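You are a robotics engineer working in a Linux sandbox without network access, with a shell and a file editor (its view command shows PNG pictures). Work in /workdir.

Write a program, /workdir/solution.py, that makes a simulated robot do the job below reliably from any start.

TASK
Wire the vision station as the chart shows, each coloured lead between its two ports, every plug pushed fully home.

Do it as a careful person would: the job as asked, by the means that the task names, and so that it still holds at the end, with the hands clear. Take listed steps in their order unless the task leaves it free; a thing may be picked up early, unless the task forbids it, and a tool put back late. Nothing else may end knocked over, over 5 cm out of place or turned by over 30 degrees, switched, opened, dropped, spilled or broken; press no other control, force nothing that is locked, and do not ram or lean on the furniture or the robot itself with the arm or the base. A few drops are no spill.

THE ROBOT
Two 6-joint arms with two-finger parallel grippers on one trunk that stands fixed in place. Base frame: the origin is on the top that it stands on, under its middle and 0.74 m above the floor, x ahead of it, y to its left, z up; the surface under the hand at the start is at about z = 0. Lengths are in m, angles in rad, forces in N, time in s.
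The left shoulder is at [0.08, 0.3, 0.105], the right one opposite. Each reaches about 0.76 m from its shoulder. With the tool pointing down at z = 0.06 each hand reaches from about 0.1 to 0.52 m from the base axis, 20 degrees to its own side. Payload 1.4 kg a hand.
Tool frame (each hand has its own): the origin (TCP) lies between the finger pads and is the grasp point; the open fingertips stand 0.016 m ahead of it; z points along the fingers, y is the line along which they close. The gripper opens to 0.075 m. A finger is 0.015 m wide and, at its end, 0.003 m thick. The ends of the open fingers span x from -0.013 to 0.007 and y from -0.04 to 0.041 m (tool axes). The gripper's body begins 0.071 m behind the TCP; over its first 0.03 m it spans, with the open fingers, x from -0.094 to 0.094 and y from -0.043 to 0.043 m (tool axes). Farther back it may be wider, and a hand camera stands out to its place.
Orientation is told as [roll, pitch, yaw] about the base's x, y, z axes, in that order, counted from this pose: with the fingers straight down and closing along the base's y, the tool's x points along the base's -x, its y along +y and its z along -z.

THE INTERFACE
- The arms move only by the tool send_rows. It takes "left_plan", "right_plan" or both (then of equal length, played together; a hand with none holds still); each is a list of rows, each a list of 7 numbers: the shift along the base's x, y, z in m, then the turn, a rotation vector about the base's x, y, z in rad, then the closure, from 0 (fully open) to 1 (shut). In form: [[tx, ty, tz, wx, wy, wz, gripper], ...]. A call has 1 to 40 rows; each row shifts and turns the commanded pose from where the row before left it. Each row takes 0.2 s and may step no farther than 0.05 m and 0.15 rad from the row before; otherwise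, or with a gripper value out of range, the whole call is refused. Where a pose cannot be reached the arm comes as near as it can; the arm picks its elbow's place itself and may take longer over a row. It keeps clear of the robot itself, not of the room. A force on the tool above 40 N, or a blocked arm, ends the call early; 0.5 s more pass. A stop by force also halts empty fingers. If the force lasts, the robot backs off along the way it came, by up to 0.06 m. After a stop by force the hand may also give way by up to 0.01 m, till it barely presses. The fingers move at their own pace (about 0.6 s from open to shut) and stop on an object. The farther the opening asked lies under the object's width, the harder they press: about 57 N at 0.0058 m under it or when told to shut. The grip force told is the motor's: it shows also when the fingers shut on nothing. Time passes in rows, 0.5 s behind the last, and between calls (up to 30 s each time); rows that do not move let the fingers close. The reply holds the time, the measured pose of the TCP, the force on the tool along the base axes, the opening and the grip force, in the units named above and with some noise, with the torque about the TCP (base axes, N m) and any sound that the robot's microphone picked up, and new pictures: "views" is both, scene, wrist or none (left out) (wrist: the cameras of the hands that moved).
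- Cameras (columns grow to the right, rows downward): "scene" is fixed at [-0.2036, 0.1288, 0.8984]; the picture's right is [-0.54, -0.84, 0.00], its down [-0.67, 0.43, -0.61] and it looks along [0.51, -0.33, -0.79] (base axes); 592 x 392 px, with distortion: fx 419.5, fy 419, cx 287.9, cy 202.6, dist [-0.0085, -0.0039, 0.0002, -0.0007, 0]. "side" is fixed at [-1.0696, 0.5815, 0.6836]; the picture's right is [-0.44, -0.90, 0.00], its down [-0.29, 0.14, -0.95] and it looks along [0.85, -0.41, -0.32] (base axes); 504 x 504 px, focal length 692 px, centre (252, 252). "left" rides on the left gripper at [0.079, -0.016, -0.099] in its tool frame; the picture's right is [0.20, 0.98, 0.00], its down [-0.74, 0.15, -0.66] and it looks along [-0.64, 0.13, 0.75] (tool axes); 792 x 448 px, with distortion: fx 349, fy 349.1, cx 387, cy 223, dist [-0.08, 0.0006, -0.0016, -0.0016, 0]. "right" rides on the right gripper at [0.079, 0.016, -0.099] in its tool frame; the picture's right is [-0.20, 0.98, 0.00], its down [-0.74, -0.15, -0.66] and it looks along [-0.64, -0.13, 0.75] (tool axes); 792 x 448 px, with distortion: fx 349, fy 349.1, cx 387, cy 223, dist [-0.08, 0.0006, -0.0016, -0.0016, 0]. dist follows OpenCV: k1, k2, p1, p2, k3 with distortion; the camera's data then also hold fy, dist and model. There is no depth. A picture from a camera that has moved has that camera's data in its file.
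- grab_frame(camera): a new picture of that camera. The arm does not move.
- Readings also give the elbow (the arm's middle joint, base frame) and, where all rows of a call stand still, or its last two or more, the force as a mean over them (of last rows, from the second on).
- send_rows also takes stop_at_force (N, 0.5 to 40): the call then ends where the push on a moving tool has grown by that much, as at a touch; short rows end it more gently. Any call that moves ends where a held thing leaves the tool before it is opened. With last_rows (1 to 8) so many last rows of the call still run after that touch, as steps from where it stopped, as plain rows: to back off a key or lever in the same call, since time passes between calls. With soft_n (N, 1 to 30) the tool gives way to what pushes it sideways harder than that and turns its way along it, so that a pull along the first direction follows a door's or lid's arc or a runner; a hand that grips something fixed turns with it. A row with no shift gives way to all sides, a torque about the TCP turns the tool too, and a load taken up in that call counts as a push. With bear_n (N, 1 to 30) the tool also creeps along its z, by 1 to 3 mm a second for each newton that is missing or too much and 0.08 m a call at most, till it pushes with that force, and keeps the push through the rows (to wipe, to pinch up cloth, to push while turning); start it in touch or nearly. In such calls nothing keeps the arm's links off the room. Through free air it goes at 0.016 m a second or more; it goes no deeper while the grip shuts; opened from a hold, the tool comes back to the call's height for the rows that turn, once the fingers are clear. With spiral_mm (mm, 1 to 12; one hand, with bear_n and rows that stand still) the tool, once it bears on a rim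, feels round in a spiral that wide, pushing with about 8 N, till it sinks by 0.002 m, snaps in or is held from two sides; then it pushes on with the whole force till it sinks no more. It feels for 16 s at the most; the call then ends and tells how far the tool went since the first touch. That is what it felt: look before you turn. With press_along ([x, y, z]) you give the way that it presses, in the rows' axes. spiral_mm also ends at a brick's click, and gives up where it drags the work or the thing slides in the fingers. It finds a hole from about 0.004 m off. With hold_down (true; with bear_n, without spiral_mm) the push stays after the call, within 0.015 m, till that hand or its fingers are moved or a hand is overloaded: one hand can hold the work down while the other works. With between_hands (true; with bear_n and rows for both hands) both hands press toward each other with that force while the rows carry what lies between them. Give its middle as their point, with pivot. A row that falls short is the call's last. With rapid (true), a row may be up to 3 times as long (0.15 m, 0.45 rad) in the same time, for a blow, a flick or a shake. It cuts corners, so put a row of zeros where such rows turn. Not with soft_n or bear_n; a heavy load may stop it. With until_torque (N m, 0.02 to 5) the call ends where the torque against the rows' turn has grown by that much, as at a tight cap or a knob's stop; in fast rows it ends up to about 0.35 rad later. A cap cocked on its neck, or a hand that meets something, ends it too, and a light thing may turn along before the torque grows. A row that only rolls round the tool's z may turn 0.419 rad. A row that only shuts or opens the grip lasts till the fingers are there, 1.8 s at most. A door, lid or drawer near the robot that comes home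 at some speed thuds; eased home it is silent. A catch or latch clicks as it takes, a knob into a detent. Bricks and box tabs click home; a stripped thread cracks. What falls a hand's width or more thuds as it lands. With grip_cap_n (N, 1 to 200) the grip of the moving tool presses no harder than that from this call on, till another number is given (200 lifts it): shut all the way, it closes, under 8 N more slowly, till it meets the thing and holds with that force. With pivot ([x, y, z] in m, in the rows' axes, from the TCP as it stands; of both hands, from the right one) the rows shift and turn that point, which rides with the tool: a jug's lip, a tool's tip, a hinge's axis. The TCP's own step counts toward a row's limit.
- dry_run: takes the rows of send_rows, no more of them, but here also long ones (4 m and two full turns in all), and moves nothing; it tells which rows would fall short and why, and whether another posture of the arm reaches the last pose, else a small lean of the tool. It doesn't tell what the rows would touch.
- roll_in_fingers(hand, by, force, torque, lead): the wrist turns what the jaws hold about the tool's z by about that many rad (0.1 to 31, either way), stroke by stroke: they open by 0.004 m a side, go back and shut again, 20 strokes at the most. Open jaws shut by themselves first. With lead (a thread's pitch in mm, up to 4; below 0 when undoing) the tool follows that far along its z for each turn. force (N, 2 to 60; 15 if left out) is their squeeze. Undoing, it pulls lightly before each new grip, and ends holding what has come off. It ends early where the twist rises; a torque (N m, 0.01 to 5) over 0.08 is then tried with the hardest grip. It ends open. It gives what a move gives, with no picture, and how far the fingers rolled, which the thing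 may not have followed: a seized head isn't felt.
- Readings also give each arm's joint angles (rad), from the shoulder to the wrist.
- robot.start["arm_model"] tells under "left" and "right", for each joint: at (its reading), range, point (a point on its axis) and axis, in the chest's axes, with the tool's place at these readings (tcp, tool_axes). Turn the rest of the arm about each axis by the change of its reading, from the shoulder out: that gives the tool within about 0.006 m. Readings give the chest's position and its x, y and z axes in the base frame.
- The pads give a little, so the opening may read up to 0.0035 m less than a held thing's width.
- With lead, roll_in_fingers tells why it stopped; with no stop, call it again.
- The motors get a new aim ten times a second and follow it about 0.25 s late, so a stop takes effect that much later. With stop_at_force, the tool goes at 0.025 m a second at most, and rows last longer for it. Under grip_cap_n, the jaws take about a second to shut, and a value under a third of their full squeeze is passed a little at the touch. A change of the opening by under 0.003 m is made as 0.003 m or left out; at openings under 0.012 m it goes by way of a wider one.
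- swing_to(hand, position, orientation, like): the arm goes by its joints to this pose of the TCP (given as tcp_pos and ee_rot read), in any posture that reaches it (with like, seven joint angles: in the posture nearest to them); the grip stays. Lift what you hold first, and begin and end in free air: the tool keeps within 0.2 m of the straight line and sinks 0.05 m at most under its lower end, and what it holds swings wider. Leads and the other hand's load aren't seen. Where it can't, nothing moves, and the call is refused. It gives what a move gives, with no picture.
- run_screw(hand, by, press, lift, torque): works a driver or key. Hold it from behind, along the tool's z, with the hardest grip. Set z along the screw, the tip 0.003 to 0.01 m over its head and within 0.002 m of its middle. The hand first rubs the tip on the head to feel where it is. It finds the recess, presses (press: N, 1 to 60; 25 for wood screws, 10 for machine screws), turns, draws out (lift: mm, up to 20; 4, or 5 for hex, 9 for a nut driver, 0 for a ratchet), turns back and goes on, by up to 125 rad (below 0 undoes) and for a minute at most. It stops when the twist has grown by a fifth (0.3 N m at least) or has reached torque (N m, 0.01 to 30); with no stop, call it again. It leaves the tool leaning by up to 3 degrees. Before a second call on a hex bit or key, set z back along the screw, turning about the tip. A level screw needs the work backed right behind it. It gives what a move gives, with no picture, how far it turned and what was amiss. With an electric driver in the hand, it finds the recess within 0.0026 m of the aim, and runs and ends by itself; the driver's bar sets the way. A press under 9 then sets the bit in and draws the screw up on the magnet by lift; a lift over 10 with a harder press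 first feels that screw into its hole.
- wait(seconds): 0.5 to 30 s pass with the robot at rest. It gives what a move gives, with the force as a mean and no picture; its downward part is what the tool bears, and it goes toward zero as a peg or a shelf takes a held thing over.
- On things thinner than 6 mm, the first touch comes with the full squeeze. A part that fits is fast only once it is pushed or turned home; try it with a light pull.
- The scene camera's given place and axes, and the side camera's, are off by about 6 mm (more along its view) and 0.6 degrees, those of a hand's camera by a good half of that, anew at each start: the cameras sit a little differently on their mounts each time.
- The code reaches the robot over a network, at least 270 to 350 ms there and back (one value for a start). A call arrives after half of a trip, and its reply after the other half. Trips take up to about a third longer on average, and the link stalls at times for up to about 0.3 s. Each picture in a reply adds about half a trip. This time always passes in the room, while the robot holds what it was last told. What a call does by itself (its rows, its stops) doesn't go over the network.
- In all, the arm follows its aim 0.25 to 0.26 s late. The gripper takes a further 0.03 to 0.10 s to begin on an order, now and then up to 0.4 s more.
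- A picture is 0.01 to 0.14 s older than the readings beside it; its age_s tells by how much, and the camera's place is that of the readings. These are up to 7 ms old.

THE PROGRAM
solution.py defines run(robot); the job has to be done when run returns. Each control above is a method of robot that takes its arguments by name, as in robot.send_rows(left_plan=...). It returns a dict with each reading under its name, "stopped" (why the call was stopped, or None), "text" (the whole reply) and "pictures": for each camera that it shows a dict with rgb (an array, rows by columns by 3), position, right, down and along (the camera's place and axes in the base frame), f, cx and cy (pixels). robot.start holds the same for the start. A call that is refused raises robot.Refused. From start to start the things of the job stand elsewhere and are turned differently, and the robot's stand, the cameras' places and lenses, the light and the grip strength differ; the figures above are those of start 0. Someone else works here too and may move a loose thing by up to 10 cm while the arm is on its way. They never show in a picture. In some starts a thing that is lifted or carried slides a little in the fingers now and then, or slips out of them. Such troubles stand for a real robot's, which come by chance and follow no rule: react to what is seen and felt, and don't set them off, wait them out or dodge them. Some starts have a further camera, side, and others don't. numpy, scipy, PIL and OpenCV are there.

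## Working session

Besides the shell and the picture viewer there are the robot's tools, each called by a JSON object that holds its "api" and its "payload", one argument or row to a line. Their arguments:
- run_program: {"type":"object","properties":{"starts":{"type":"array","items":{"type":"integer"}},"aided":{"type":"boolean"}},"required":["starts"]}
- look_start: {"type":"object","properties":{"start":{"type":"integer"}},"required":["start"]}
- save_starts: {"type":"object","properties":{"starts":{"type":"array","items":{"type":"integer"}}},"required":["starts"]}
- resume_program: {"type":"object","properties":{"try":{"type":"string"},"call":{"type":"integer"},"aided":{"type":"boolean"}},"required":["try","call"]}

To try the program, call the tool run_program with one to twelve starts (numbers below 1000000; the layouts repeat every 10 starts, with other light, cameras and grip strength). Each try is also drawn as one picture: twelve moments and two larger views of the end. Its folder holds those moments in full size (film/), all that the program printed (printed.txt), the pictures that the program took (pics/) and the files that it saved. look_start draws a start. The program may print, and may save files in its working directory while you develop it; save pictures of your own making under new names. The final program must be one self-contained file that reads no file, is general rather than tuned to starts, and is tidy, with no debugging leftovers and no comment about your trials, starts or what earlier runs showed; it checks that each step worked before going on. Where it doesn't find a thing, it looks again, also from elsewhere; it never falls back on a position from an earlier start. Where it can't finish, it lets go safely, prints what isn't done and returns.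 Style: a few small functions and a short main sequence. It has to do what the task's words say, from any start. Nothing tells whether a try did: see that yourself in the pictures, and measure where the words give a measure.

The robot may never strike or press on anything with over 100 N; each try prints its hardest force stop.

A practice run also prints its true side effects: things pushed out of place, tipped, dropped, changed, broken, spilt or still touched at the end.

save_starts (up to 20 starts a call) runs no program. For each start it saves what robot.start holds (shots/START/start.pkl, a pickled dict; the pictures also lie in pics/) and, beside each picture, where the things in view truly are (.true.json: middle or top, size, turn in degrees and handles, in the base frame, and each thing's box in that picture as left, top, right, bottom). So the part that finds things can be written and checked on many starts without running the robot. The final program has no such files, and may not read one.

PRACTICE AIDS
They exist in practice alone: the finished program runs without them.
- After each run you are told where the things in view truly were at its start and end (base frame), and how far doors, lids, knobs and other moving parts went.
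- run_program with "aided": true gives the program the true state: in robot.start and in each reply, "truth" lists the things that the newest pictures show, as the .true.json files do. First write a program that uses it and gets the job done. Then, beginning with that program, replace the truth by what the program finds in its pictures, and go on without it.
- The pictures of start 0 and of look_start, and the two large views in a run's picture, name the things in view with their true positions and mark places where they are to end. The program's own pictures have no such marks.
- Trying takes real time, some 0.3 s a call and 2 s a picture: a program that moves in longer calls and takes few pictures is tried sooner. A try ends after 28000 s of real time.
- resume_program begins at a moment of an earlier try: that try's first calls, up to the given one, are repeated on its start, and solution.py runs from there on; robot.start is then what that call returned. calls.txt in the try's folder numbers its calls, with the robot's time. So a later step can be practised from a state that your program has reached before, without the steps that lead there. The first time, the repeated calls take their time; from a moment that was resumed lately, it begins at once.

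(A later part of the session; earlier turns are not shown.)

```bash
cd /workdir; ls; wc -l core.py; cat solution.py; cat exp6.py; cat summ.sh
```

```text
__pycache__
an.py
ba0.py
core.py
dev.py
exp1.py
exp2.py
exp3.py
exp4.py
exp5.py
exp6.py
exp7.py
fitplug0.py
fitplug1.py
kin.py
mont.py
pics
rec.py
runs
shots
solution.py
start0
summ.sh
tmp
1260 core.py
import sys
sys.path.insert(0,'/workdir')
import rec, exp6
def run(robot):
    r=rec.Rec(robot)
    try: exp6.run(r)
    finally: r.save()
"""dev: core.run with logging"""
import core, functools, time, rec, pickle, shutil
from core import *
from an import six
def stp(hand,T):
    S=inv(hand.eye.station())@T; return '(%.0f %.0f %.0f y%.0f)'%(*(S[:3,3]*1e3),np.degrees(np.arctan2(S[1,0],S[0,0]))-90)
def tilt(hold): return round(float(np.arctan2(abs(hold[0,2]),-hold[2,2])),2)
def f1(v): return '('+' '.join('%.1f'%x for x in v)+')'
R=None; SN={}
LOG=[]
def P(*a): LOG.append('[%d] '%len(R.log)+' '.join(map(str,a)))
core.print=lambda *a:(P('!!',*a),FINAL.append(' '.join(map(str,a))))
FINAL=[]
def wrap(obj,name,pre=None,post=None):
    f=getattr(obj,name,None)
    if f is None: return
    @functools.wraps(f)
    def g(*a,**k):
        if pre: pre(*a,**k)
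        r=f(*a,**k)
        if post: post(r,*a,**k)
        return r
    setattr(obj,name,g)
def snap(h,*a,**k): SN[len(R.log)]=rec.freeze(h)
wrap(core,'search',pre=snap)
wrap(core,'check',pre=snap)
wrap(core,'search',post=lambda r,h,c:P('search',c,h.open_ports(c),*[stp(h,T) for T in r[0]],len(r[1]),'others',len(h.loose)//2,'harm',[int(core.hindrance(h,c,p)) for p in h.open_ports(c)]))
wrap(core,'pick',pre=lambda h,c,p,hold:P(' pick',stp(h,p),'tilt',tilt(hold),'back %.0f turn %.1f'%(-hold[0,3]*1e3,np.arctan2(-hold[0,1],hold[1,1]))))
wrap(core,'insert',pre=lambda h,c,port:(snap(h),P(' insert',port,'width',h.arm.width)))
wrap(core,'choose_roll',post=lambda r,h,port:h.rolls[port] and P('roll',port,h.rolls[port]))
wrap(core,'gap_at',post=lambda r,h,c,port:P('gap',port,r if r is None else round(r*1e3,1)))
wrap(core,'close_on',pre=lambda h,T,*a:a and P('  cable grip',stp(h,T@DOWN)))
wrap(core,'lay_down',pre=lambda h,T:P('  lay down',stp(h,T@DOWN)))
ST=dict(port=None,force=None,n=0,max=0,steer=0)
def last_force(h,port):
    for n,k,r in R.log[::-1]:
        if r and 'right_wrist_force' in r: return np.array(r['right_wrist_force'])@h.socket(port)[:3,:3]
def postheld(r,h,*a):
    if ST['port'] and ST['force'] is not None:
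        F=last_force(h,ST['port']); ST['max']=max(ST['max'],-F[0]); ST['n']+=1; ST['steer']+=ST['force'][0]<4.5
        P('    . cmd',f1(ST['force']),'F',f1(F),'at',f1(six(inv(h.socket(ST['port']))@h.eye.tool()@h.held)),'' if r else 'UNSEEN',h.eye.seen,h.arm.heard)
    else: P('  . held',r,f1(six(grasp(TILT)@h.held)),'seen',h.eye.seen)
wrap(core,'see_held',post=postheld)
def prepush(h,c,port): ST.update(port=port,force=None,n=0,max=0,steer=0,aimed=plug_place(h,port)*1e3)
def postpush(r,h,c,port): ST['port']=None; P('  PUSH',port,r,'aimed',f1(ST['aimed']),'end',f1(plug_place(h,port)*1e3),'steps',ST['n'],'light',ST['steer'],'Fmax %.0f'%ST['max'],h.arm.heard)
wrap(core,'push',pre=prepush,post=postpush)
wrap(core,'bear',pre=lambda h,port,force:ST.update(force=force))
wrap(core,'onto_cable',post=lambda r,h,c,T:P('  onto cable',f1((r-T)[:2,3]*1e3)))
for n in ('bring_plug','tow','press_again','draw_back'): wrap(core,n,pre=lambda *a,n=n,**k:P(' >',n))
wrap(core,'attempt',post=lambda *a,**k:ST.update(port=None))
wrap(core.Arm,'read',pre=lambda a,reply:R and reply.get('heard','snap')!='snap' and P('  HEARD',reply['heard']))
wrap(core.Hand,'go',post=lambda r,h,goal,*a:r or P('  no route',stp(h,goal@DOWN)))
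wrap(core.Arm,'can_follow',post=lambda r,arm,*a:r or P('  . dry run refuses',R.log[-1][2]['text'][28:130]))
def run(robot,main=None):
    global R; R=robot; t=time.process_time(); live=isinstance(robot,rec.Rec); LOG.clear(); FINAL.clear()
    if live: shutil.copy('/workdir/core.py','core_used.py')
    try: (main or core.run)(robot)
    finally:
        if live: pickle.dump(SN,open('snaps.pkl','wb')); open('log.txt','w').write('\n'.join(LOG)+'\n')
    print(FINAL[-1:],'troubles',len(FINAL)-1,'cpu',round(time.process_time()-t))
#!/bin/bash
# compact log of runs
for d in "$@"; do echo "== $d"; grep -v ' \. ' $d/log.txt | grep -v "insert .* width 0.01[56]" | sed "s/'//g" | awk '/\] gap /{g=g" "$3($4~/^[12]$/?$4" "$5:" "$4)";";next} g{print "   gaps:"g;g=""} {print}' | uniq | cut -c1-125; done
```

```bash
cd /workdir; sed -n 1,420p core.py
```

```text
"""Wires the vision station with the right arm, guided by its hand camera."""
import contextlib
import itertools

import cv2
import numpy as np

CHART = {"green": ("CAMERA", "LAN"), "blue": ("USB", "BEACON"),
         "red": ("LIGHT", "OUT 2"), "yellow": ("IN 1", "SENSOR")}

# Station frame: origin on the bench under the middle of the controller's front,
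# x along the row, y into the fronts, z up.
PORT_Z = 0.042
PORTS = {"LIGHT": (-0.2358, "round"), "CAMERA": (-0.160, "lan"), "OUT 1": (-0.085, "round"),
         "OUT 2": (-0.051, "round"), "LAN": (-0.017, "lan"), "USB": (0.017, "usb"),
         "IN 1": (0.051, "round"), "IN 2": (0.085, "round"), "BEACON": (0.160, "usb"),
         "SENSOR": (0.2358, "round")}
MOUTHS = {"round": (0.0066, 0.0066), "lan": (0.0132, 0.009), "usb": (0.0132, 0.0056)}
NOSES = {"round": 0.009, "lan": 0.012, "usb": 0.008}
LED = (0.0951, 0.0379)
PRINT_SPOTS = ([(x, 0.021) for x in np.linspace(-0.085, 0.085, 11)]
               + [(x, 0.038) for x in np.linspace(-0.075, 0.015, 6)]
               + [(x + d, 0.021) for x in (-0.2358, -0.16, 0.16, 0.2358) for d in (-0.013, 0, 0.013)])
TEXEL = 0.0004
HUES = {"red": (2, 18), "green": (130, 25), "blue": (225, 18), "yellow": (49, 12)}

JOINTS = [0, 1, 3, 4, 5, 6]
STIFFNESS = np.array([80, 80, 80, 10, 10, 10.0])
PLAY = np.array([0.0055, 0.012, 0.010, 0.011, 0.0105, 0.0075])
FLEX = np.array([0.08, 0.05, 0.05, 0.027, 0.027, 0.027])
FINGERTIPS = np.array([[0.007, -0.0392, 0.016], [0.007, 0.0408, 0.016]])
TIP_PIXELS = [(288, 187), (488, 153)]
TIP_SHAPES = [[(-2, 0), (2.5, 0), (8, 10), (12.4, 20), (-15.6, 20)],
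              [(-2, 0), (2, 0), (20.3, 20), (-5, 20), (-5.2, 4)]]

# Boxes in the station frame (x from, to, y from, to, top): the units, their rail, the chart.
BOXES = [(-0.266, -0.206, 0, 0.07, 0.085), (-0.19, -0.13, 0, 0.07, 0.075),
         (-0.18, -0.14, 0.012, 0.055, 0.125), (-0.11, 0.11, 0, 0.07, 0.1),
         (0.13, 0.19, 0, 0.07, 0.075), (0.136, 0.184, 0.01, 0.06, 0.175),
         (0.206, 0.266, 0, 0.07, 0.075), (0.21, 0.262, 0.02, 0.05, 0.12),
         (-0.285, 0.285, 0.015, 0.055, 0.008), (-0.24, 0.36, 0.11, 0.4, 0.39)]
# Posts in the base frame (x, y, radius, top): the camera mast and the feet of both arms.
POSTS = np.array([(0, 0, 0.048, 0.04), (0, 0, 0.03, 0.09), (-0.01, 0, 0.018, 0.2),
                  (0.06, -0.3, 0.05, 0.12), (0.06, 0.3, 0.09, 0.4)])
# Balls in the tool frame (x, y, z, radius): a finger, from its pad; the gripper, camera and wrist.
FINGER = np.vstack([np.linspace((-0.012, 0.003, 0.004, 0.003), (-0.058, 0.004, -0.058, 0.003), 14),
                    [(0.004, 0.002, 0.013, 0.003), (0.004, 0.008, -0.015, 0.004), (0, 0.014, -0.04, 0.006),
                     (0, 0.02, -0.062, 0.007), (-0.035, 0.018, -0.064, 0.008), (-0.091, 0.004, -0.074, 0.004)]])
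GRIPPER = np.array([(x, y, -0.085, 0.012) for x in (-0.01, -0.045, -0.08) for y in (-0.036, 0.036)]
                   + [(0.08, 0.016, -0.101, 0.025), (0.03, 0.01, -0.12, 0.015),
                      (-0.044, 0, -0.13, 0.032), (-0.11, 0, -0.175, 0.045)])


class Trouble(Exception):
    """A step did not work."""


# ---------------------------------------------------------------- geometry

def pose(shift=(0, 0, 0), turn=(0, 0, 0)):
    T = np.eye(4)
    T[:3, :3] = cv2.Rodrigues(np.array(turn, float))[0]
    T[:3, 3] = shift
    return T


def turn_of(R):
    w = np.array([R[2, 1] - R[1, 2], R[0, 2] - R[2, 0], R[1, 0] - R[0, 1]]) / 2
    return w if R.trace() > 2.9999 else cv2.Rodrigues(np.array(R))[0].ravel()


def step_between(A, B):
    """Shift and rotation vector, in base axes, that take pose A to pose B."""
    return np.r_[B[:3, 3] - A[:3, 3], turn_of(B[:3, :3] @ A[:3, :3].T)]


def stepped(A, step):
    T = pose(turn=step[3:]) @ A
    T[:3, 3] = A[:3, 3] + step[:3]
    return T


def raised(T, height):
    """The tool pose lifted within the plane of its fingers."""
    return pose(height * ((0, 0, 1) - T[2, 1] * T[:3, 1])) @ T


def distance(A, B):
    return np.linalg.norm(A[:3, 3] - B[:3, 3])


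def apply(T, points):
    return np.asarray(points) @ T[:3, :3].T + T[:3, 3]


inv = np.linalg.inv
DOWN = np.diag([-1.0, 1, -1, 1])
MOUNT = pose((0.079, 0.0165, -0.0995), (-0.5161, -0.6316, 1.689))


def hand_pose(position, yaw, tilt):
    """Tool pose whose fingers lean by tilt from straight down toward yaw."""
    return pose(position, (0, 0, yaw)) @ pose(turn=(0, -tilt, 0)) @ DOWN


def robust_fit(residual, x0, prior, rounds=4, start=None):
    """Gauss-Newton with a Cauchy loss and a Gaussian prior; returns estimate and covariance."""
    x, information = x0.copy() if start is None else start.copy(), inv(prior)
    for k in range(rounds):
        r = residual(x)
        J = np.array([residual(x + d) - r for d in 1e-5 * np.eye(len(x))]).T / 1e-5
        JW = J.T / (1 + (r / max(2.0, np.median(np.abs(r)) * 2)) ** 2)
        covariance = inv(JW @ J + information)
        x -= covariance @ (JW @ r + information @ (x - x0))
    return x, covariance


# ---------------------------------------------------------------- arm

class Arm:
    """The right arm: kinematics, and moves that make up for the joints' friction."""

    def __init__(self, robot):
        self.robot = robot
        model, chest = robot.start["arm_model"]["right"], robot.start["chest position"]
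        self.q0, self.limits, self.points, axes = (
            np.array(model[key])[JOINTS] for key in ("at", "range", "point", "axis"))
        self.points += chest
        self.axes = axes / np.linalg.norm(axes, axis=1)[:, None]
        self.tool0 = pose(np.add(model["tcp"], chest),
                          cv2.Rodrigues(np.array(model["tool_axes"]).T)[0].ravel())
        self.q, self.command, self.bias = self.q0, None, np.zeros(6)
        self.grip, self.heard = 0.0, ""
        self.read(robot.start)

    def chain(self, q):
        """Tool pose, and a point and the direction of each joint's axis."""
        T, points, axes = np.eye(4), [], []
        for point, axis, angle in zip(self.points, self.axes, q - self.q0):
            points.append(apply(T, point))
            axes.append(T[:3, :3] @ axis)
            link = pose(turn=axis * angle)
            link[:3, 3] = point - link[:3, :3] @ point
            T = T @ link
        return T @ self.tool0, np.array(points), np.array(axes)

    def fk(self, q):
        return self.chain(q)[0]

    def jacobian(self, q):
        T, points, axes = self.chain(q)
        return T, np.vstack([np.cross(axes, T[:3, 3] - points).T, axes.T])

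    def ik(self, target, q, margin=0.08):
        """Joint angles nearest to the target pose, and by how much they miss it."""
        weight = np.array([1, 1, 1, 0.2, 0.2, 0.2])
        for _ in range(40):
            T, J = self.jacobian(q)
            miss, J = step_between(T, target) * weight, J * weight[:, None]
            if miss @ miss < 1e-12:
                break
            d = np.linalg.solve(J.T @ J + 1e-5 * np.eye(6), J.T @ miss)
            q = np.clip(q + d * min(1, 0.4 / np.abs(d).max()),
                        self.limits[:, 0] + margin, self.limits[:, 1] - margin)
        return q, np.linalg.norm(miss)

    def read(self, reply):
        """Takes the readings; the links trail the motors by a share of the motors' lag."""
        roll, pitch, yaw = reply["right_ee_rot"]
        T = hand_pose(reply["right_tcp_pos"], yaw, -pitch) @ pose(turn=(-roll, 0, 0))
        motors = self.ik(T, np.array(reply["right_joint angles"])[JOINTS], -0.1)[0]
        self.command = motors if self.command is None else self.command
        self.q, self.width = motors - FLEX * (self.command - motors), reply["right_width"]
        self.heard += reply.get("heard", "")

    def rows(self, commands):
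        rows = []
        for a, b in zip([self.command] + commands, commands):
            step = step_between(self.fk(a), self.fk(b))
            n = 1 + int(max(np.linalg.norm(step[:3]) / 0.04, np.linalg.norm(step[3:]) / 0.125))
            poses = [self.fk(q) for q in np.linspace(a, b, n + 1)]
            rows += [[*map(float, step_between(A, B)), self.grip] for A, B in zip(poses, poses[1:])]
        return rows

    def leading(self, path):
        """Commands that lead the joints by their dead bands, and the way each joint last moves."""
        commands, last, moving = [], self.q, np.zeros(6)
        for q in path:
            way = np.sign(q - last) * (np.abs(q - last) > 0.0007)
            moving, last = np.where(way != 0, (way, q), (moving, last))
            commands.append(q + self.bias + PLAY * moving)
        return commands, moving

    def can_follow(self, path):
        """Whether the robot's own check lets the arm through these joint angles."""
        rows = self.rows(self.leading(path)[0][::-2][::-1])[:40]
        return "fall short" not in self.robot.dry_run(right_plan=rows)["text"]

    def send(self, commands):
        """Plays commanded joint angles, one a row."""
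        rows = self.rows(commands)
        for k in range(0, len(rows), 40):
            reply = self.robot.send_rows(right_plan=rows[k:k + 40])
            if reply["stopped"] or "out of reach" in reply["text"]:
                self.command, self.bias = None, np.zeros(6)
                self.read(self.robot.wait(seconds=1.5))
                raise Trouble(reply["stopped"] or "a pose was out of reach")
        self.command = commands[-1]
        self.read(reply)

    def follow(self, path, free=True):
        """Runs through joint angles; in free air it learns from the miss."""
        commands, moving = self.leading(path)
        self.send(commands + commands[-1:])
        if distance(self.fk(path[-1]), self.fk(self.q)) > 0.018:
            self.bias = np.zeros(6)
            self.send([self.q] * 2)
            raise Trouble("the hand was held back")
        if free:
            miss = np.clip(path[-1] - self.q, -0.02, 0.02) * (moving != 0)
            self.bias = np.clip(self.bias + miss / 2, -0.02, 0.02)

    def lean(self, q, point, force):
        """Command that holds the joints at q while the tool bears on a point with this force."""
        T, J = self.jacobian(q)
        torque = J.T @ np.r_[force, np.cross(point - T[:3, 3], force)]
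        return q + self.bias + (1 + FLEX) * torque / STIFFNESS

    def set_width(self, width, rows=0):
        self.grip = float(np.clip(1 - width / 0.075, 0, 1))
        if rows:
            self.send([self.command] * rows)


# ---------------------------------------------------------------- pictures

class View:
    """A hand camera picture with its lens and its pose in the base frame."""

    def __init__(self, picture, T):
        self.rgb, self.T = picture["rgb"].astype(np.float32), T
        self.grey = self.rgb.mean(2)
        self.hue, self.saturation, _ = cv2.split(
            cv2.cvtColor(cv2.GaussianBlur(self.rgb, (0, 0), 0.6), cv2.COLOR_RGB2HSV))
        self.K = np.array([[picture["f"], 0, picture["cx"]],
                           [0, picture.get("fy", picture["f"]), picture["cy"]], [0, 0, 1.0]])
        self.dist = np.array(picture.get("dist", np.zeros(5)), float)

    def project(self, points, T=None):
        p = apply(inv(self.T if T is None else T), points)
        x, y = (p[..., k] / np.maximum(p[..., 2], 0.005) for k in (0, 1))
        k1, k2, p1, p2, k3 = self.dist
        r2 = np.minimum(x * x + y * y, 3.5)
        radial = 1 + r2 * (k1 + r2 * (k2 + r2 * k3))
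        u = x * radial + 2 * p1 * x * y + p2 * (r2 + 2 * x * x)
        v = y * radial + 2 * p2 * x * y + p1 * (r2 + 2 * y * y)
        return np.stack([u, v], -1) * self.K.diagonal()[:2] + self.K[:2, 2]

    def on_level(self, pixels, z):
        """Where the pixels' rays meet the level z, and how deep that is in the view."""
        flat = cv2.undistortPointsIter(np.reshape(pixels, (-1, 1, 2)).astype(float), self.K,
                                       self.dist, None, None, (3, 20, 1e-6)).reshape(-1, 2)
        rays = np.c_[flat, np.ones(len(flat))] @ self.T[:3, :3].T
        depth = (z - self.T[2, 3]) / np.minimum(rays[:, 2], -1e-3)
        return self.T[:3, 3] + rays * depth[:, None], depth

    def holds(self, pixels, margin=3):
        size = np.array(self.grey.shape[::-1])
        return ((pixels > margin) & (pixels < size - 1 - margin)).all(-1)


def sample(image, pixels):
    pixels = pixels.astype(np.float32)
    return cv2.remap(image, pixels[..., 0], pixels[..., 1], cv2.INTER_LINEAR,
                     borderMode=cv2.BORDER_REPLICATE)


def best_match(image, template):
    """Sub-pixel offset of the template from the image's middle, and its correlation."""
    score = cv2.matchTemplate(image, template, cv2.TM_CCOEFF_NORMED)
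    _, best, _, (x, y) = cv2.minMaxLoc(score)
    if not (0 < x < score.shape[1] - 1 and 0 < y < score.shape[0] - 1):
        return np.zeros(2), 0.0
    fine = [(a - c) / (2 * (a - 2 * b + c) - 1e-9)
            for a, b, c in (score[y, x - 1:x + 2], score[y - 1:y + 2, x])]
    return np.add((x, y), fine) - (np.array(score.shape[::-1]) - 1) / 2, best


def spot_template(width, height, round_):
    """A dark port, or lamp, on a plain front."""
    nx, ny = int((width / 2 + 0.004) / TEXEL), int((height / 2 + 0.004) / TEXEL)
    y, x = np.abs(np.mgrid[-ny:ny + 1, -nx:nx + 1]) * TEXEL
    outside = np.hypot(x, y) - width / 2 if round_ else np.maximum(x - width / 2, y - height / 2)
    return cv2.GaussianBlur(np.clip(outside / TEXEL + 0.5, 0, 1).astype(np.float32), (0, 0), 1.3)


def find_fingertip(view, pixel, shape):
    template = np.ones((8 * 27, 8 * 45), np.float32)
    corners = (np.array(shape) + (22, 6) + 0.5) * 8
    corners[corners[:, 1] > 200, 1] += 4
    cv2.fillPoly(template, [corners.round().astype(np.int32)], 0)
    template = cv2.GaussianBlur(cv2.resize(template, (45, 27), interpolation=cv2.INTER_AREA), (0, 0), 0.8)
    x, y = pixel
    offset, score = best_match(view.rgb[y - 36:y + 51, x - 52:x + 53].max(2), template)
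    return pixel + offset, score


def dark_spots(view):
    """Pixels that are darker than a whole ring around them, darkest first."""
    level = np.log(cv2.GaussianBlur(view.grey, (0, 0), 1.2) + 10)
    depth = np.zeros_like(level)
    for radius in (7, 11):
        ring = np.zeros((2 * radius + 1,) * 2, np.uint8)
        cv2.circle(ring, (radius, radius), radius, 1)
        depth = np.maximum(depth, cv2.erode(level, ring) - level)
    depth = cv2.GaussianBlur(depth, (0, 0), 1.5)
    rows, columns = np.nonzero((depth == cv2.dilate(depth, np.ones((13, 13)))) & (depth > 0.08))
    return np.c_[columns, rows][np.argsort(-depth[rows, columns])[:45]].astype(float)


def find_port_row(view):
    """Station pose that explains most dark spots as ports, with those ports and spots."""
    pixels = dark_spots(view)
    if len(pixels) < 6:
        return None
    places = view.on_level(pixels, PORT_Z)[0] @ [1, 1j, 0]
    camera = view.T[:3, 3] @ [1, 1j, 0]
    xs = np.array([x for x, _ in PORTS.values()])
    best, found = 4.5, None
    for a, b in itertools.permutations(places, 2):
        for xa, xb in itertools.combinations(xs, 2):
            along = (b - a) / (xb - xa)
            if abs(abs(along) - 1) > 0.2 or ((camera - a) / along).imag > 0:
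                continue
            gaps = np.abs((a + (xs - xa) * along)[:, None] - places)
            slack = 0.003 + 0.35 * np.abs((xs - xa) * (xs - xb))
            fits = gaps.min(1) < slack
            score = np.sum(fits * (1 - gaps.min(1) / 0.02))
            if score > best:
                middle = a - xa * along
                best, found = score, ((middle.real, middle.imag, np.angle(along)),
                                      xs[fits], pixels[gaps.argmin(1)[fits]])
    return found


class Tracker:
    """Kalman filter for the station's pose and for the errors of arm and camera.

    State: station x, y, yaw; camera mount (6); fixed joint errors (6); joint errors
    that change with the posture (6); scale error of the learnt print.
    """

    SPREAD = np.r_[0.05, 0.05, 0.2, [0.003] * 3, [0.006] * 3, 0.01, 0.025, 0.025, [0.04] * 3,
                   [0.004] * 3, [0.008] * 3, 0.01]

    def __init__(self, arm):
        self.arm, self.q = arm, arm.q
        self.x, self.P = np.zeros(22), np.diag(self.SPREAD ** 2)
        self.marks, self.seen = [], 0

    def station(self, x=None):
        x = self.x if x is None else x
        return pose((x[0], x[1], 0), (0, 0, x[2]))

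    def joint_error(self, q):
        return self.x[9:15] + self.x[15:21] * self.memory(q)

    def memory(self, q):
        return np.exp(-np.linalg.norm(q - self.q) / 0.5 - 0.005)

    def tool(self):
        return self.arm.fk(self.arm.q + self.joint_error(self.arm.q))

    def mount(self, x):
        return MOUNT @ pose(x[3:6], x[6:9])

    def camera(self, x):
        return self.arm.fk(self.q + x[9:15] + x[15:21]) @ self.mount(x)

    def on_front(self, spots, x):
        """Base frame points of (along, above the ports, is learnt print) on the fronts."""
        along, up, learnt = np.moveaxis(np.asarray(spots, float), -1, 0)
        return apply(self.station(x),
                     np.stack([along, 0 * up, PORT_Z + up * (1 + learnt * x[21])], -1))

    def front_pixels(self, view, spot, nx, ny):
        rows, columns = np.mgrid[-ny:ny + 1, -nx:nx + 1] * TEXEL
        return view.project(self.on_front(spot + np.stack([columns, rows, 0 * rows], -1), self.x))

    def look(self):
        """Takes a picture and corrects the state by the marks that it shows."""
        reply = self.arm.robot.grab_frame(camera="right")
        self.arm.heard += reply.get("heard", "")
        keep = np.ones(22)
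        keep[15:21] = self.memory(self.arm.q)
        self.q, self.x = self.arm.q, self.x * keep
        fresh = (1 - keep ** 2 + 0.15 * (keep < 1)) * self.SPREAD ** 2
        self.P = self.P * np.outer(keep, keep) + np.diag(fresh)
        view = View(reply["pictures"]["right"], self.camera(self.x))
        self.match(view)
        return view

    def match(self, view):
        x0, self.seen = self.x, 0
        for reach in (0.011, 0.003):
            spots, pixels = self.find_marks(view, reach)
            if len(spots) < 3:
                self.x = x0
                break
            self.x, P = robust_fit(self.mark_residual(view, spots, pixels, 0.35), x0, self.P,
                                   start=self.x)
            view.T = self.camera(self.x)
        else:
            misses = np.linalg.norm(view.project(self.on_front(spots, self.x)) - pixels, axis=1)
            self.P, self.seen = P, int(np.sum(misses < 1))
        view.T = self.camera(self.x)

    def mark_residual(self, view, spots, pixels, noise):
        return lambda x: (view.project(self.on_front(spots, x), self.camera(x)) - pixels).ravel() / noise
```

```bash
cd /workdir; sed -n 421,850p core.py
```

```text
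    def find_marks(self, view, reach):
        spots, pixels, n = [], [], int(reach / TEXEL)
        for spot, template in self.marks:
            ny, nx = np.array(template.shape) // 2
            grid = self.front_pixels(view, spot, nx + n, ny + n)
            fineness = np.ptp(grid[:, nx + n], axis=0).max() / len(grid)
            if fineness < 0.2 or not view.holds(grid[n:-n, n:-n]).all():
                continue
            if fineness < 0.6:
                template = cv2.GaussianBlur(template, (0, 0), 0.45 / fineness)
            offset, score = best_match(sample(view.grey, grid), template)
            if score > 0.85:
                spots.append(spot)
                pixels.append(view.project(self.on_front(spot + np.r_[offset * TEXEL, 0], self.x)))
        return np.array(spots), np.array(pixels)

    def sees_mouth(self, view, port):
        return any(tuple(spot) == (PORTS[port][0], 0, 0) for spot in self.find_marks(view, 0.003)[0])

    def find_fingers(self, view):
        """Places the camera on the hand by the tips of the open fingers."""
        pixels, scores = zip(*map(find_fingertip, [view] * 2, TIP_PIXELS, TIP_SHAPES))
        if min(scores) < 0.9:
            return False
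        self.x, self.P = robust_fit(
            lambda x: (view.project(FINGERTIPS, self.mount(x)) - pixels).ravel() / 0.6, self.x, self.P)
        view.T = self.camera(self.x)
        return True

    def find_station(self, view):
        found = find_port_row(view)
        if found is None:
            return False
        before = self.x.copy(), self.P
        self.x[:3], xs, pixels = found
        spots = np.c_[xs, np.zeros((len(xs), 2))]
        self.x, self.P = robust_fit(self.mark_residual(view, spots, pixels, 2.0), self.x, self.P)
        self.marks = [(np.array([x, 0, 0]), spot_template(*MOUTHS[kind], kind == "round"))
                      for x, kind in PORTS.values()]
        self.marks.append((np.r_[LED, 0], spot_template(0.005, 0.005, True)))
        view.T = self.camera(self.x)
        self.match(view)
        if self.seen < 6:
            (self.x, self.P), self.marks = before, []
        return self.seen >= 6

    def learn_print(self, view, spots):
        """Keeps patches of the labels as marks, for when plugs hide the ports."""
        for spot in spots:
            grid = self.front_pixels(view, np.r_[spot, 1], 20, 15)
            if view.holds(grid).all() and (grid[..., 1] < 175 - 0.17 * (grid[..., 0] - 288)).all():
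                self.marks.append((np.r_[spot, 1], sample(view.grey, grid)))


# ---------------------------------------------------------------- plugs
# Plug frame: origin in the middle of the body's front face, x along the nose, z up.

def plug_corners():
    """The chamfered body's 24 corners, then two rings of 16 for the boot."""
    half, ring = np.array([0.0299, 0.0173, 0.016]) / 2, np.arange(16) * np.pi / 8
    body = [np.multiply(signs, half - 0.003 * (1 - axis)) - (half[0], 0, 0)
            for signs in itertools.product((-1, 1), repeat=3) for axis in np.eye(3)]
    return np.vstack([body] + [np.c_[np.full(16, x), r * np.cos(ring), r * np.sin(ring)]
                               for x, r in ((-0.0299, 0.0054), (-0.042, 0.0034))])


PLUG = plug_corners()
MIDDLE = np.array([-0.015, 0, 0])
# How far a plug's shift and turn may differ from the guess: on the bench, in the fingers, in a port.
LYING = (0.01, 0.01, 0.002, 0.1, 0.08, 0.3)
HELD = (0.003, 0.001, 0.003, 0.012, 0.14, 0.012)
SEATED = (0.004, 0.0005, 0.0005, 0.1, 0.015, 0.01)


def colour_map(view, colour):
    middle, spread = HUES[colour]
    return (np.clip((spread - np.abs((view.hue - middle + 180) % 360 - 180)) / 4 + 0.5, 0, 1)
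            * np.clip((view.saturation - 0.25) / 0.2, 0, 1))


def plug_outline(view, T):
    """Points of the plug on its outline in the picture, and the outward normals there."""
    pixels = view.project(apply(T, PLUG)).astype(np.float32)
    hulls = [cv2.convexHull(pixels[a:b], returnPoints=False).ravel() + a for a, b in ((0, 24), (24, 56))]
    points, normals = [], []
    for hull, other in zip(hulls, hulls[::-1]):
        for i, j in zip(hull, np.roll(hull, -1)):
            edge = pixels[j] - pixels[i]
            length = np.linalg.norm(edge)
            n = min(int(length / 1.5 + 0.5), 40) * (min(i, j) < 40)
            for t in (np.arange(n) + 0.5) / max(n, 1):
                if cv2.pointPolygonTest(pixels[other], tuple(map(float, pixels[i] + t * edge)), True) < -1.5:
                    points.append(PLUG[i] + t * (PLUG[j] - PLUG[i]))
                    normals.append((edge[1] / length, -edge[0] / length))
    return np.reshape(points, (-1, 3)), np.reshape(normals, (-1, 2))


def find_edges(view, colours, pixels, normals, reach):
    """Where the colour ends along each normal, to a fraction of a pixel."""
    along = np.arange(-reach - 3, reach + 3.1, 0.5)
    sums = sample(colours, pixels[:, None] + along[:, None] * normals[:, None]).cumsum(1)
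    drop, along = (2 * sums[:, 6:-6] - sums[:, :-12] - sums[:, 12:]) / 6, along[6:-6] + 0.25
    best = (drop - 0.02 * np.abs(along)).argmax(1)
    edges = pixels + along[best, None] * normals
    across = np.arange(-2.5, 2.6, 0.5)
    for _ in range(3):
        rgb = sample(view.rgb, edges[:, None] + across[:, None] * normals[:, None])
        rgb -= 0.8 * rgb.mean(2, keepdims=True)
        rgb -= rgb[:, -2:].mean(1, keepdims=True)
        inner = rgb[:, :2].mean(1, keepdims=True)
        share = np.clip((rgb * inner).sum(2) / ((inner ** 2).sum(2) + 1), 0, 1)
        edges += (share.sum(1, keepdims=True) - len(across) / 2) / 2 * normals
    return edges, (drop[np.arange(len(best)), best] > 0.5) & view.holds(edges)


def fit_plug(view, colours, guess, spread, reaches=(8, 5, 3, 2), start=None, held=False):
    """Plug pose that fits its outline, and the share of the outline that agrees."""
    def placed(x):
        return guess @ pose(MIDDLE + x[:3], x[3:]) @ pose(-MIDDLE)

    def misses(x):
        return ((view.project(apply(placed(x), points[found])) - edges[found]) * normals[found]).sum(1)

    x = np.zeros(6) if start is None else np.array(start, float)
    for reach in reaches:
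        points, normals = plug_outline(view, placed(x))
        if held:
            clear = (np.abs(points[:, 1]) < 0.006) | (points[:, 0] < -0.0265)
            points, normals = points[clear], normals[clear]
        if len(points) < 12:
            return guess, 0.0
        edges, found = find_edges(view, colours, view.project(apply(placed(x), points)), normals, reach)
        if found.sum() < 10:
            return guess, 0.0
        x, _ = robust_fit(lambda x: misses(x) / 0.4, np.zeros(6), np.diag(np.square(spread)), 2, x)
    return placed(x), np.sum(np.abs(misses(x)) < 0.8) / len(points)


def best_fit(fits):
    return max(fits, key=lambda fit: fit[1])


def distinct(fits, apart):
    """The best fit of each place."""
    kept = []
    for T, quality in sorted(fits, key=lambda fit: -fit[1]):
        if all(distance(T, other) > apart for other, _ in kept):
            kept.append((T, quality))
    return kept


def silhouette(view, T, corner=(0, 0), shape=None):
    mask = np.zeros(view.grey.shape if shape is None else shape, np.uint8)
    pixels = ((view.project(apply(T, PLUG)) - corner) * 16).astype(np.int32)
    for part in (pixels[:24], pixels[24:]):
        cv2.fillConvexPoly(mask, cv2.convexHull(part), 1, shift=4)
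    return mask


def overlap(view, colours, T, middle, size):
    """How well the plug at this pose covers the colour in a window of the picture."""
    corner = np.maximum(np.subtract(middle, size), 0).astype(int)
    window = colours[corner[1]:corner[1] + 2 * size, corner[0]:corner[0] + 2 * size]
    mask = silhouette(view, T, corner, window.shape)
    return (mask * window).sum() / (np.maximum(mask, window).sum() + 1)


def lying_plugs(view, colours):
    """Pose and quality of the plugs that the colour map shows on the bench."""
    thickness = cv2.distanceTransform((colours > 0.5).astype(np.uint8), cv2.DIST_L2, 5)
    thickness = cv2.GaussianBlur(thickness, (0, 0), 2)
    rows, columns = np.nonzero((thickness == cv2.dilate(thickness, np.ones((15, 15)))) & (thickness > 2.5))
    plugs = []
    for pixel in zip(columns, rows):
        (place,), (depth,) = view.on_level(pixel, 0.008)
        scale = view.K[0, 0] / depth
        if not 0.004 < thickness[pixel[::-1]] / scale < 0.016:
            continue
        guesses = [pose(place, (0, 0, yaw)) @ pose(-MIDDLE) for yaw in np.arange(24) * np.pi / 12]
        guesses.sort(key=lambda T: -overlap(view, colours, T, pixel, int(0.035 * scale)))
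        guesses = [guesses[0], next(T for T in guesses if T[:3, 0] @ guesses[0][:3, 0] < -0.5)]
        plugs.append(best_fit(fit_plug(view, colours, T, LYING) for T in guesses))
    return [(levelled(T), quality) for T, quality in distinct(plugs, 0.02) if quality > 0.55]


def levelled(plug):
    """The plug's pose without the roll and pitch that the fit gave it."""
    x, y, z = apply(plug, MIDDLE)
    return pose((x, y, np.clip(z, 0.006, 0.016)), (0, 0, np.arctan2(plug[1, 0], plug[0, 0]))) @ pose(-MIDDLE)


def squared(held):
    """A plug's pose in the tool frame as the flat pads make it: in the middle and parallel to them."""
    x, _, z = apply(held, MIDDLE)
    pitch = np.arctan2(-held[2, 0], held[0, 0])
    return pose((x, 0, z), (0, pitch, 0)) @ pose(-MIDDLE, (np.pi * (held[1, 1] < 0), 0, 0))


def cable_points(view, colours):
    """Points along the middle of the cable that the colour map shows on the bench."""
    thickness = cv2.distanceTransform((colours > 0.5).astype(np.uint8), cv2.DIST_L2, 5)
    rows, columns = np.nonzero((thickness >= 1.9) & (thickness > cv2.dilate(thickness, np.ones((3, 3))) - 0.5))
    if not len(rows):
        return np.zeros((0, 3))
    points, depth = view.on_level(np.c_[columns, rows], 0.003)
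    return points[thickness[rows, columns] * depth / view.K[0, 0] < 0.005]


# ---------------------------------------------------------------- the hand

class Hand:
    """Moves the true tool, as the tracker knows it, clear of the room."""

    def __init__(self, robot):
        self.arm = Arm(robot)
        self.eye = Tracker(self.arm)
        self.seated, self.tried, self.held = set(), [], None
        self.lying, self.loose = {colour: [] for colour in CHART}, np.zeros((0, 3))
        self.rolls = dict.fromkeys(PORTS, 0.0)

    def open_ports(self, colour):
        return [port for port in CHART[colour] if port not in self.seated]

    def plugs_except(self, colour):
        """Points of the other leads' loose plugs, as they were last seen."""
        return np.reshape([apply(T, [(-0.008, 0, 0), (-0.024, 0, 0)]) for other in CHART if other != colour
                           for T, _ in self.lying[other]], (-1, 3))

    def before_station(self, x, y, z, tilt, yaw=0.0):
        return self.eye.station() @ hand_pose((x, y, z), np.pi / 2 + yaw, tilt)

    def socket(self, port, gap=0.0):
        """Pose of a plug that stands this far out of the port."""
        return (self.eye.station() @ pose((PORTS[port][0], -gap, PORT_Z), (0, 0, np.pi / 2))
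                @ pose(turn=(self.rolls[port], 0, 0)))

    def boxes(self):
        return BOXES + [(PORTS[port][0] - 0.009, PORTS[port][0] + 0.009, -0.05, 0, 0.05)
                        for port in self.seated]

    def clearance(self, T, width, held=None):
        """Least distance from the room of the hand at pose T, and of the plug that it holds."""
        finger = FINGER + (0, width / 2, 0, 0)
        balls = np.vstack([GRIPPER, finger, finger * (1, -1, 1, 1)])
        if held is not None:
            balls = np.vstack([balls, np.c_[apply(held, [(0.006, 0, 0), (-0.01, 0, 0)]), (0.006, 0.01)]])
        points = apply(T, balls[:, :3])[:, None]
        x, y, z = np.moveaxis(apply(inv(self.eye.station()), points), -1, 0)
        x0, x1, y0, y1, top = np.transpose(self.boxes())
        beside = np.hypot(x - np.clip(x, x0, x1), y - np.clip(y, y0, y1))
        posts = np.vstack([POSTS] + [(x, y, 0.012, 0.016) for x, y, _ in self.loose])
        around = np.maximum(np.linalg.norm(points[..., :2] - posts[:, :2], axis=2) - posts[:, 2], 0)
        gaps = np.hypot(np.hstack([beside, around]), np.maximum(z - np.r_[top, posts[:, 3]], 0))
        return (gaps - balls[:, 3:]).min()

    def posture(self, T):
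        """True joint angles for the pose; None where it is out of reach."""
        q, miss = self.arm.ik(T, self.arm.q0)
        return q if miss < 0.001 else None

    def room_at(self, T, width):
        room = self.clearance(T, width)
        return room if room < 0 or self.posture(T) is not None else -1

    def as_read(self, q):
        return q - self.eye.joint_error(q - self.eye.x[9:15])

    def line(self, start, end, pace):
        """Joint angles from start to end that keep the TCP on a straight line."""
        a, b = self.arm.fk(start)[:3, 3], self.arm.fk(end)[:3, 3]
        n = 1 + int(max(np.linalg.norm(b - a), np.abs(end - start).max() / 5) / pace)
        path = []
        for t in np.arange(1, n + 1) / n:
            T = self.arm.fk(start + t * (end - start))
            T[:3, 3] = a + t * (b - a)
            path.append(self.arm.ik(T, start + t * (end - start))[0])
        return path

    def move(self, target, pace=0.01, free=True):
        """Goes straight to a pose that is near, or known to have a clear way."""
        q = self.arm.q + self.eye.joint_error(self.arm.q)
        path = self.line(q, self.arm.ik(target, q)[0], pace)
        self.arm.follow([self.as_read(q) for q in path], free)

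    def settle(self, target):
        for _ in range(3):
            self.move(target, 0.006)
            if distance(self.eye.tool(), target) < 0.0025:
                break

    def detours(self, goal):
        """Ways to the goal: straight, or drawn back from the station and lifted."""
        yield [goal]
        station = self.eye.station()
        for lift, back in ((0.08, 0.2), (0.08, -0.06), (0.08, -0.09), (0.13, 0.2), (0.13, -0.08), (0.17, -0.1)):
            ends = [inv(station) @ T for T in (self.eye.tool(), goal)]
            for T in ends:
                T[1:3, 3] = min(T[1, 3], back), max(T[2, 3], lift)
            first, second = (station @ T for T in ends)
            middle = self.before_station(np.clip(np.mean(ends, 0)[0, 3], -0.15, 0.2), -0.08, lift, 0.4)
            yield from ([first, goal], [second, goal], [first, second, goal], [first, middle, goal], [middle, goal])

    def routes(self, goal):
        """Joint angles of the ways to the goal that are clear of the room."""
        width = max(self.arm.width, 0.075 * (1 - self.arm.grip))
        needed = min(0.006, *(self.clearance(T, width, self.held) - 0.002 for T in (self.eye.tool(), goal)))
        for way in self.detours(goal) if self.room_at(goal, width) > 0 else ():
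            postures = [self.arm.q + self.eye.joint_error(self.arm.q), *map(self.posture, way)]
            if any(q is None for q in postures):
                continue
            path = [q for ends in zip(postures, postures[1:]) for q in self.line(*ends, 0.025)]
            if all(self.clearance(self.arm.fk(q), width, self.held) > needed for q in path):
                yield [self.as_read(q) for q in path]

    def go(self, goal, onward=None):
        """Goes to the pose by a clear way; False where there is none, or none onward from there."""
        beyond = [] if onward is None else [self.as_read(self.arm.ik(onward, self.arm.q0)[0])]
        for path in itertools.islice(self.routes(goal), 3):
            if self.arm.can_follow(path + beyond):
                self.arm.follow(path)
                return True
        return False

    def bench(self, view):
        """Mask of the picture without the station and the room around the bench."""
        rows, columns = np.mgrid[:view.grey.shape[0]:4, :view.grey.shape[1]:4]
        ends = view.on_level(np.c_[columns.ravel(), rows.ravel()], 0.0)[0]
        shown = (np.linalg.norm(ends[:, :2] - POSTS[3, :2], axis=1) < 0.7) & (ends[:, 0] > -0.15) & (ends[:, 1] > -0.7)
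        origin, ends = (apply(inv(self.eye.station()), p) for p in (view.T[:3, 3], ends))
        for x0, x1, y0, y1, top in self.boxes():
            bottom = 0.032 if y0 < 0 else -0.01
            near, far = np.sort((np.array([[[x0, y0, bottom]], [[x1, y1, top]]]) - origin) / (ends - origin), axis=0)
            shown &= near.max(1) > np.minimum(far.min(1), 1)
        shown = cv2.erode(shown.reshape(rows.shape).astype(np.uint8), np.ones((2, 2)))
        return cv2.resize(shown, view.grey.shape[::-1], interpolation=cv2.INTER_NEAREST)

    def colours(self, view, colour):
        """Colour map without the amber sensor, whose hue lies just under that of the yellow lead."""
        corners = [(PORTS["SENSOR"][0] + x, 0, z) for x in (-0.034, 0.034) for z in (0, 0.08)]
        front = np.zeros(view.grey.shape, np.uint8)
        pixels = view.project(apply(self.eye.station(), corners)).astype(np.int32)
        cv2.fillConvexPoly(front, cv2.convexHull(pixels), 1)
        amber = view.hue[(front > 0) & (view.saturation > 0.4) & (np.abs(view.hue - 43) < 17)]
        if colour != "yellow" or len(amber) < 2000:
            return colour_map(view, colour)
        above = np.clip((view.hue - np.percentile(amber, 35) - 3) / 2 + 0.5, 0, 1)
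        return colour_map(view, colour) * np.where(front, above, 1)


# ---------------------------------------------------------------- finding

def survey(hand):
    """Finds the station, and learns its print and the arm's errors from several sides."""
    eye = hand.eye
    fingers = False
    for place, yaw, tilt in (((0.28, -0.32, 0.14), 0.0, 0.1), ((0.26, -0.22, 0.22), 0.8, 0.65),
                             ((0.22, -0.18, 0.22), 0.8, 0.65), ((0.30, -0.25, 0.22), 0.8, 0.65)):
        hand.move(hand_pose(place, yaw, tilt), 0.025)
        view = eye.look()
        fingers = fingers or eye.find_fingers(view)
        if fingers and (eye.marks or tilt > 0.5 and eye.find_station(view)):
            break
    else:
        raise Trouble("the station was not found")
    for x, y, z, tilt, yaw in ((0.12, -0.14, 0.15, 0.35, -0.4), (-0.08, -0.1, 0.15, 0.3, 0.4)):
        hand.move(hand.before_station(x, y, z, tilt, yaw), 0.025)
        eye.look()
    for x in (-0.17, 0.0, 0.17):
        hand.move(hand.before_station(x, -0.07, 0.15, 0.85), 0.025)
        eye.learn_print(eye.look(), [s for s in PRINT_SPOTS if abs(s[0] - x * 1.15) < 0.098])
    return True


# Where the hand stands to search the bench (x, y, z, tilt, yaw), by the x that it then looks at.
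LOOKOUTS = [(-0.42, (-0.3, -0.04, 0.13, 0.3, 0.3)), (-0.26, (-0.18, -0.09, 0.14, 0.1, 0.4)),
            (-0.09, (-0.08, -0.13, 0.13, -0.1, 0.0)), (0.1, (0.1, -0.14, 0.13, -0.1, 0.0)),
            (0.3, (0.24, -0.13, 0.12, 0.2, -0.5)), (0.44, (0.3, -0.1, 0.13, 0.5, -0.6)),
            (-0.6, (-0.08, -0.13, 0.13, 0.0, 1.3)), (0.6, (0.1, -0.2, 0.13, 0.0, -1.3))]


def scan(hand, colour):
    """Notes the loose plugs that a new picture shows; returns points of this lead's cable."""
    view = hand.eye.look()
    bench = hand.bench(view)
    for other in filter(hand.open_ports, CHART):
        new = [(T, quality - distance(T, view.T) / 2) for T, quality in lying_plugs(view, bench * colour_map(view, other))]
        hand.lying[other] = distinct(hand.lying[other] + new, 0.035)[:len(hand.open_ports(other))]
    return cable_points(view, bench * colour_map(view, colour))


def search(hand, colour):
    """Looks over the bench, past shut and open fingers, till it has the lead's loose plugs."""
    ports, cable = hand.open_ports(colour), np.zeros((0, 3))
    expected = 1.3 * np.mean([PORTS[port][0] for port in ports])
    hand.lying = {other: [(T, trust - 1) for T, trust in hand.lying[other] if other != colour] for other in CHART}
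    hand.arm.set_width(SHUT)
    for _, lookout in sorted(LOOKOUTS, key=lambda entry: abs(entry[0] - expected)):
        if sum(trust > 0.5 for _, trust in hand.lying[colour]) < len(ports) and hand.go(hand.before_station(*lookout)):
            for width in (0.075, SHUT):
                cable = np.vstack([cable, scan(hand, colour)])
                hand.arm.set_width(width, rows=3)
    hand.loose = hand.plugs_except(colour)
    return [T for T, _ in hand.lying[colour]], cable


def find_again(hand, colour, plug):
    """The pose of a lying plug, as seen from just above it."""
    view = hand.eye.look()
    colours = hand.bench(view) * colour_map(view, colour)
    guesses = [plug] + [T for T, _ in lying_plugs(view, colours)
                        if distance(T, plug) < 0.02 and T[:3, 0] @ plug[:3, 0] > 0.93]
    T, quality = best_fit(fit_plug(view, colours, guess, LYING) for guess in guesses)
    return levelled(T) if quality > 0.45 else None


def onto_cable(hand, colour, T):
    """The tool pose shifted onto the cable, as that is seen from just above it."""
    view = hand.eye.look()
    cable = cable_points(view, hand.bench(view) * colour_map(view, colour))
    gaps = np.linalg.norm(cable[:, :2] - T[:2, 3], axis=1)
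    if gaps.min(initial=1) > 0.03:
        return T
    return pose(np.r_[cable[gaps < gaps.min() + 0.003, :2].mean(0) - T[:2, 3], 0]) @ T


def see_held(hand, colour):
    """Measures how the plug sits in the fingers."""
    view = hand.eye.look()
    if hand.arm.width < 0.012:
        raise Trouble("the plug slipped out")
```

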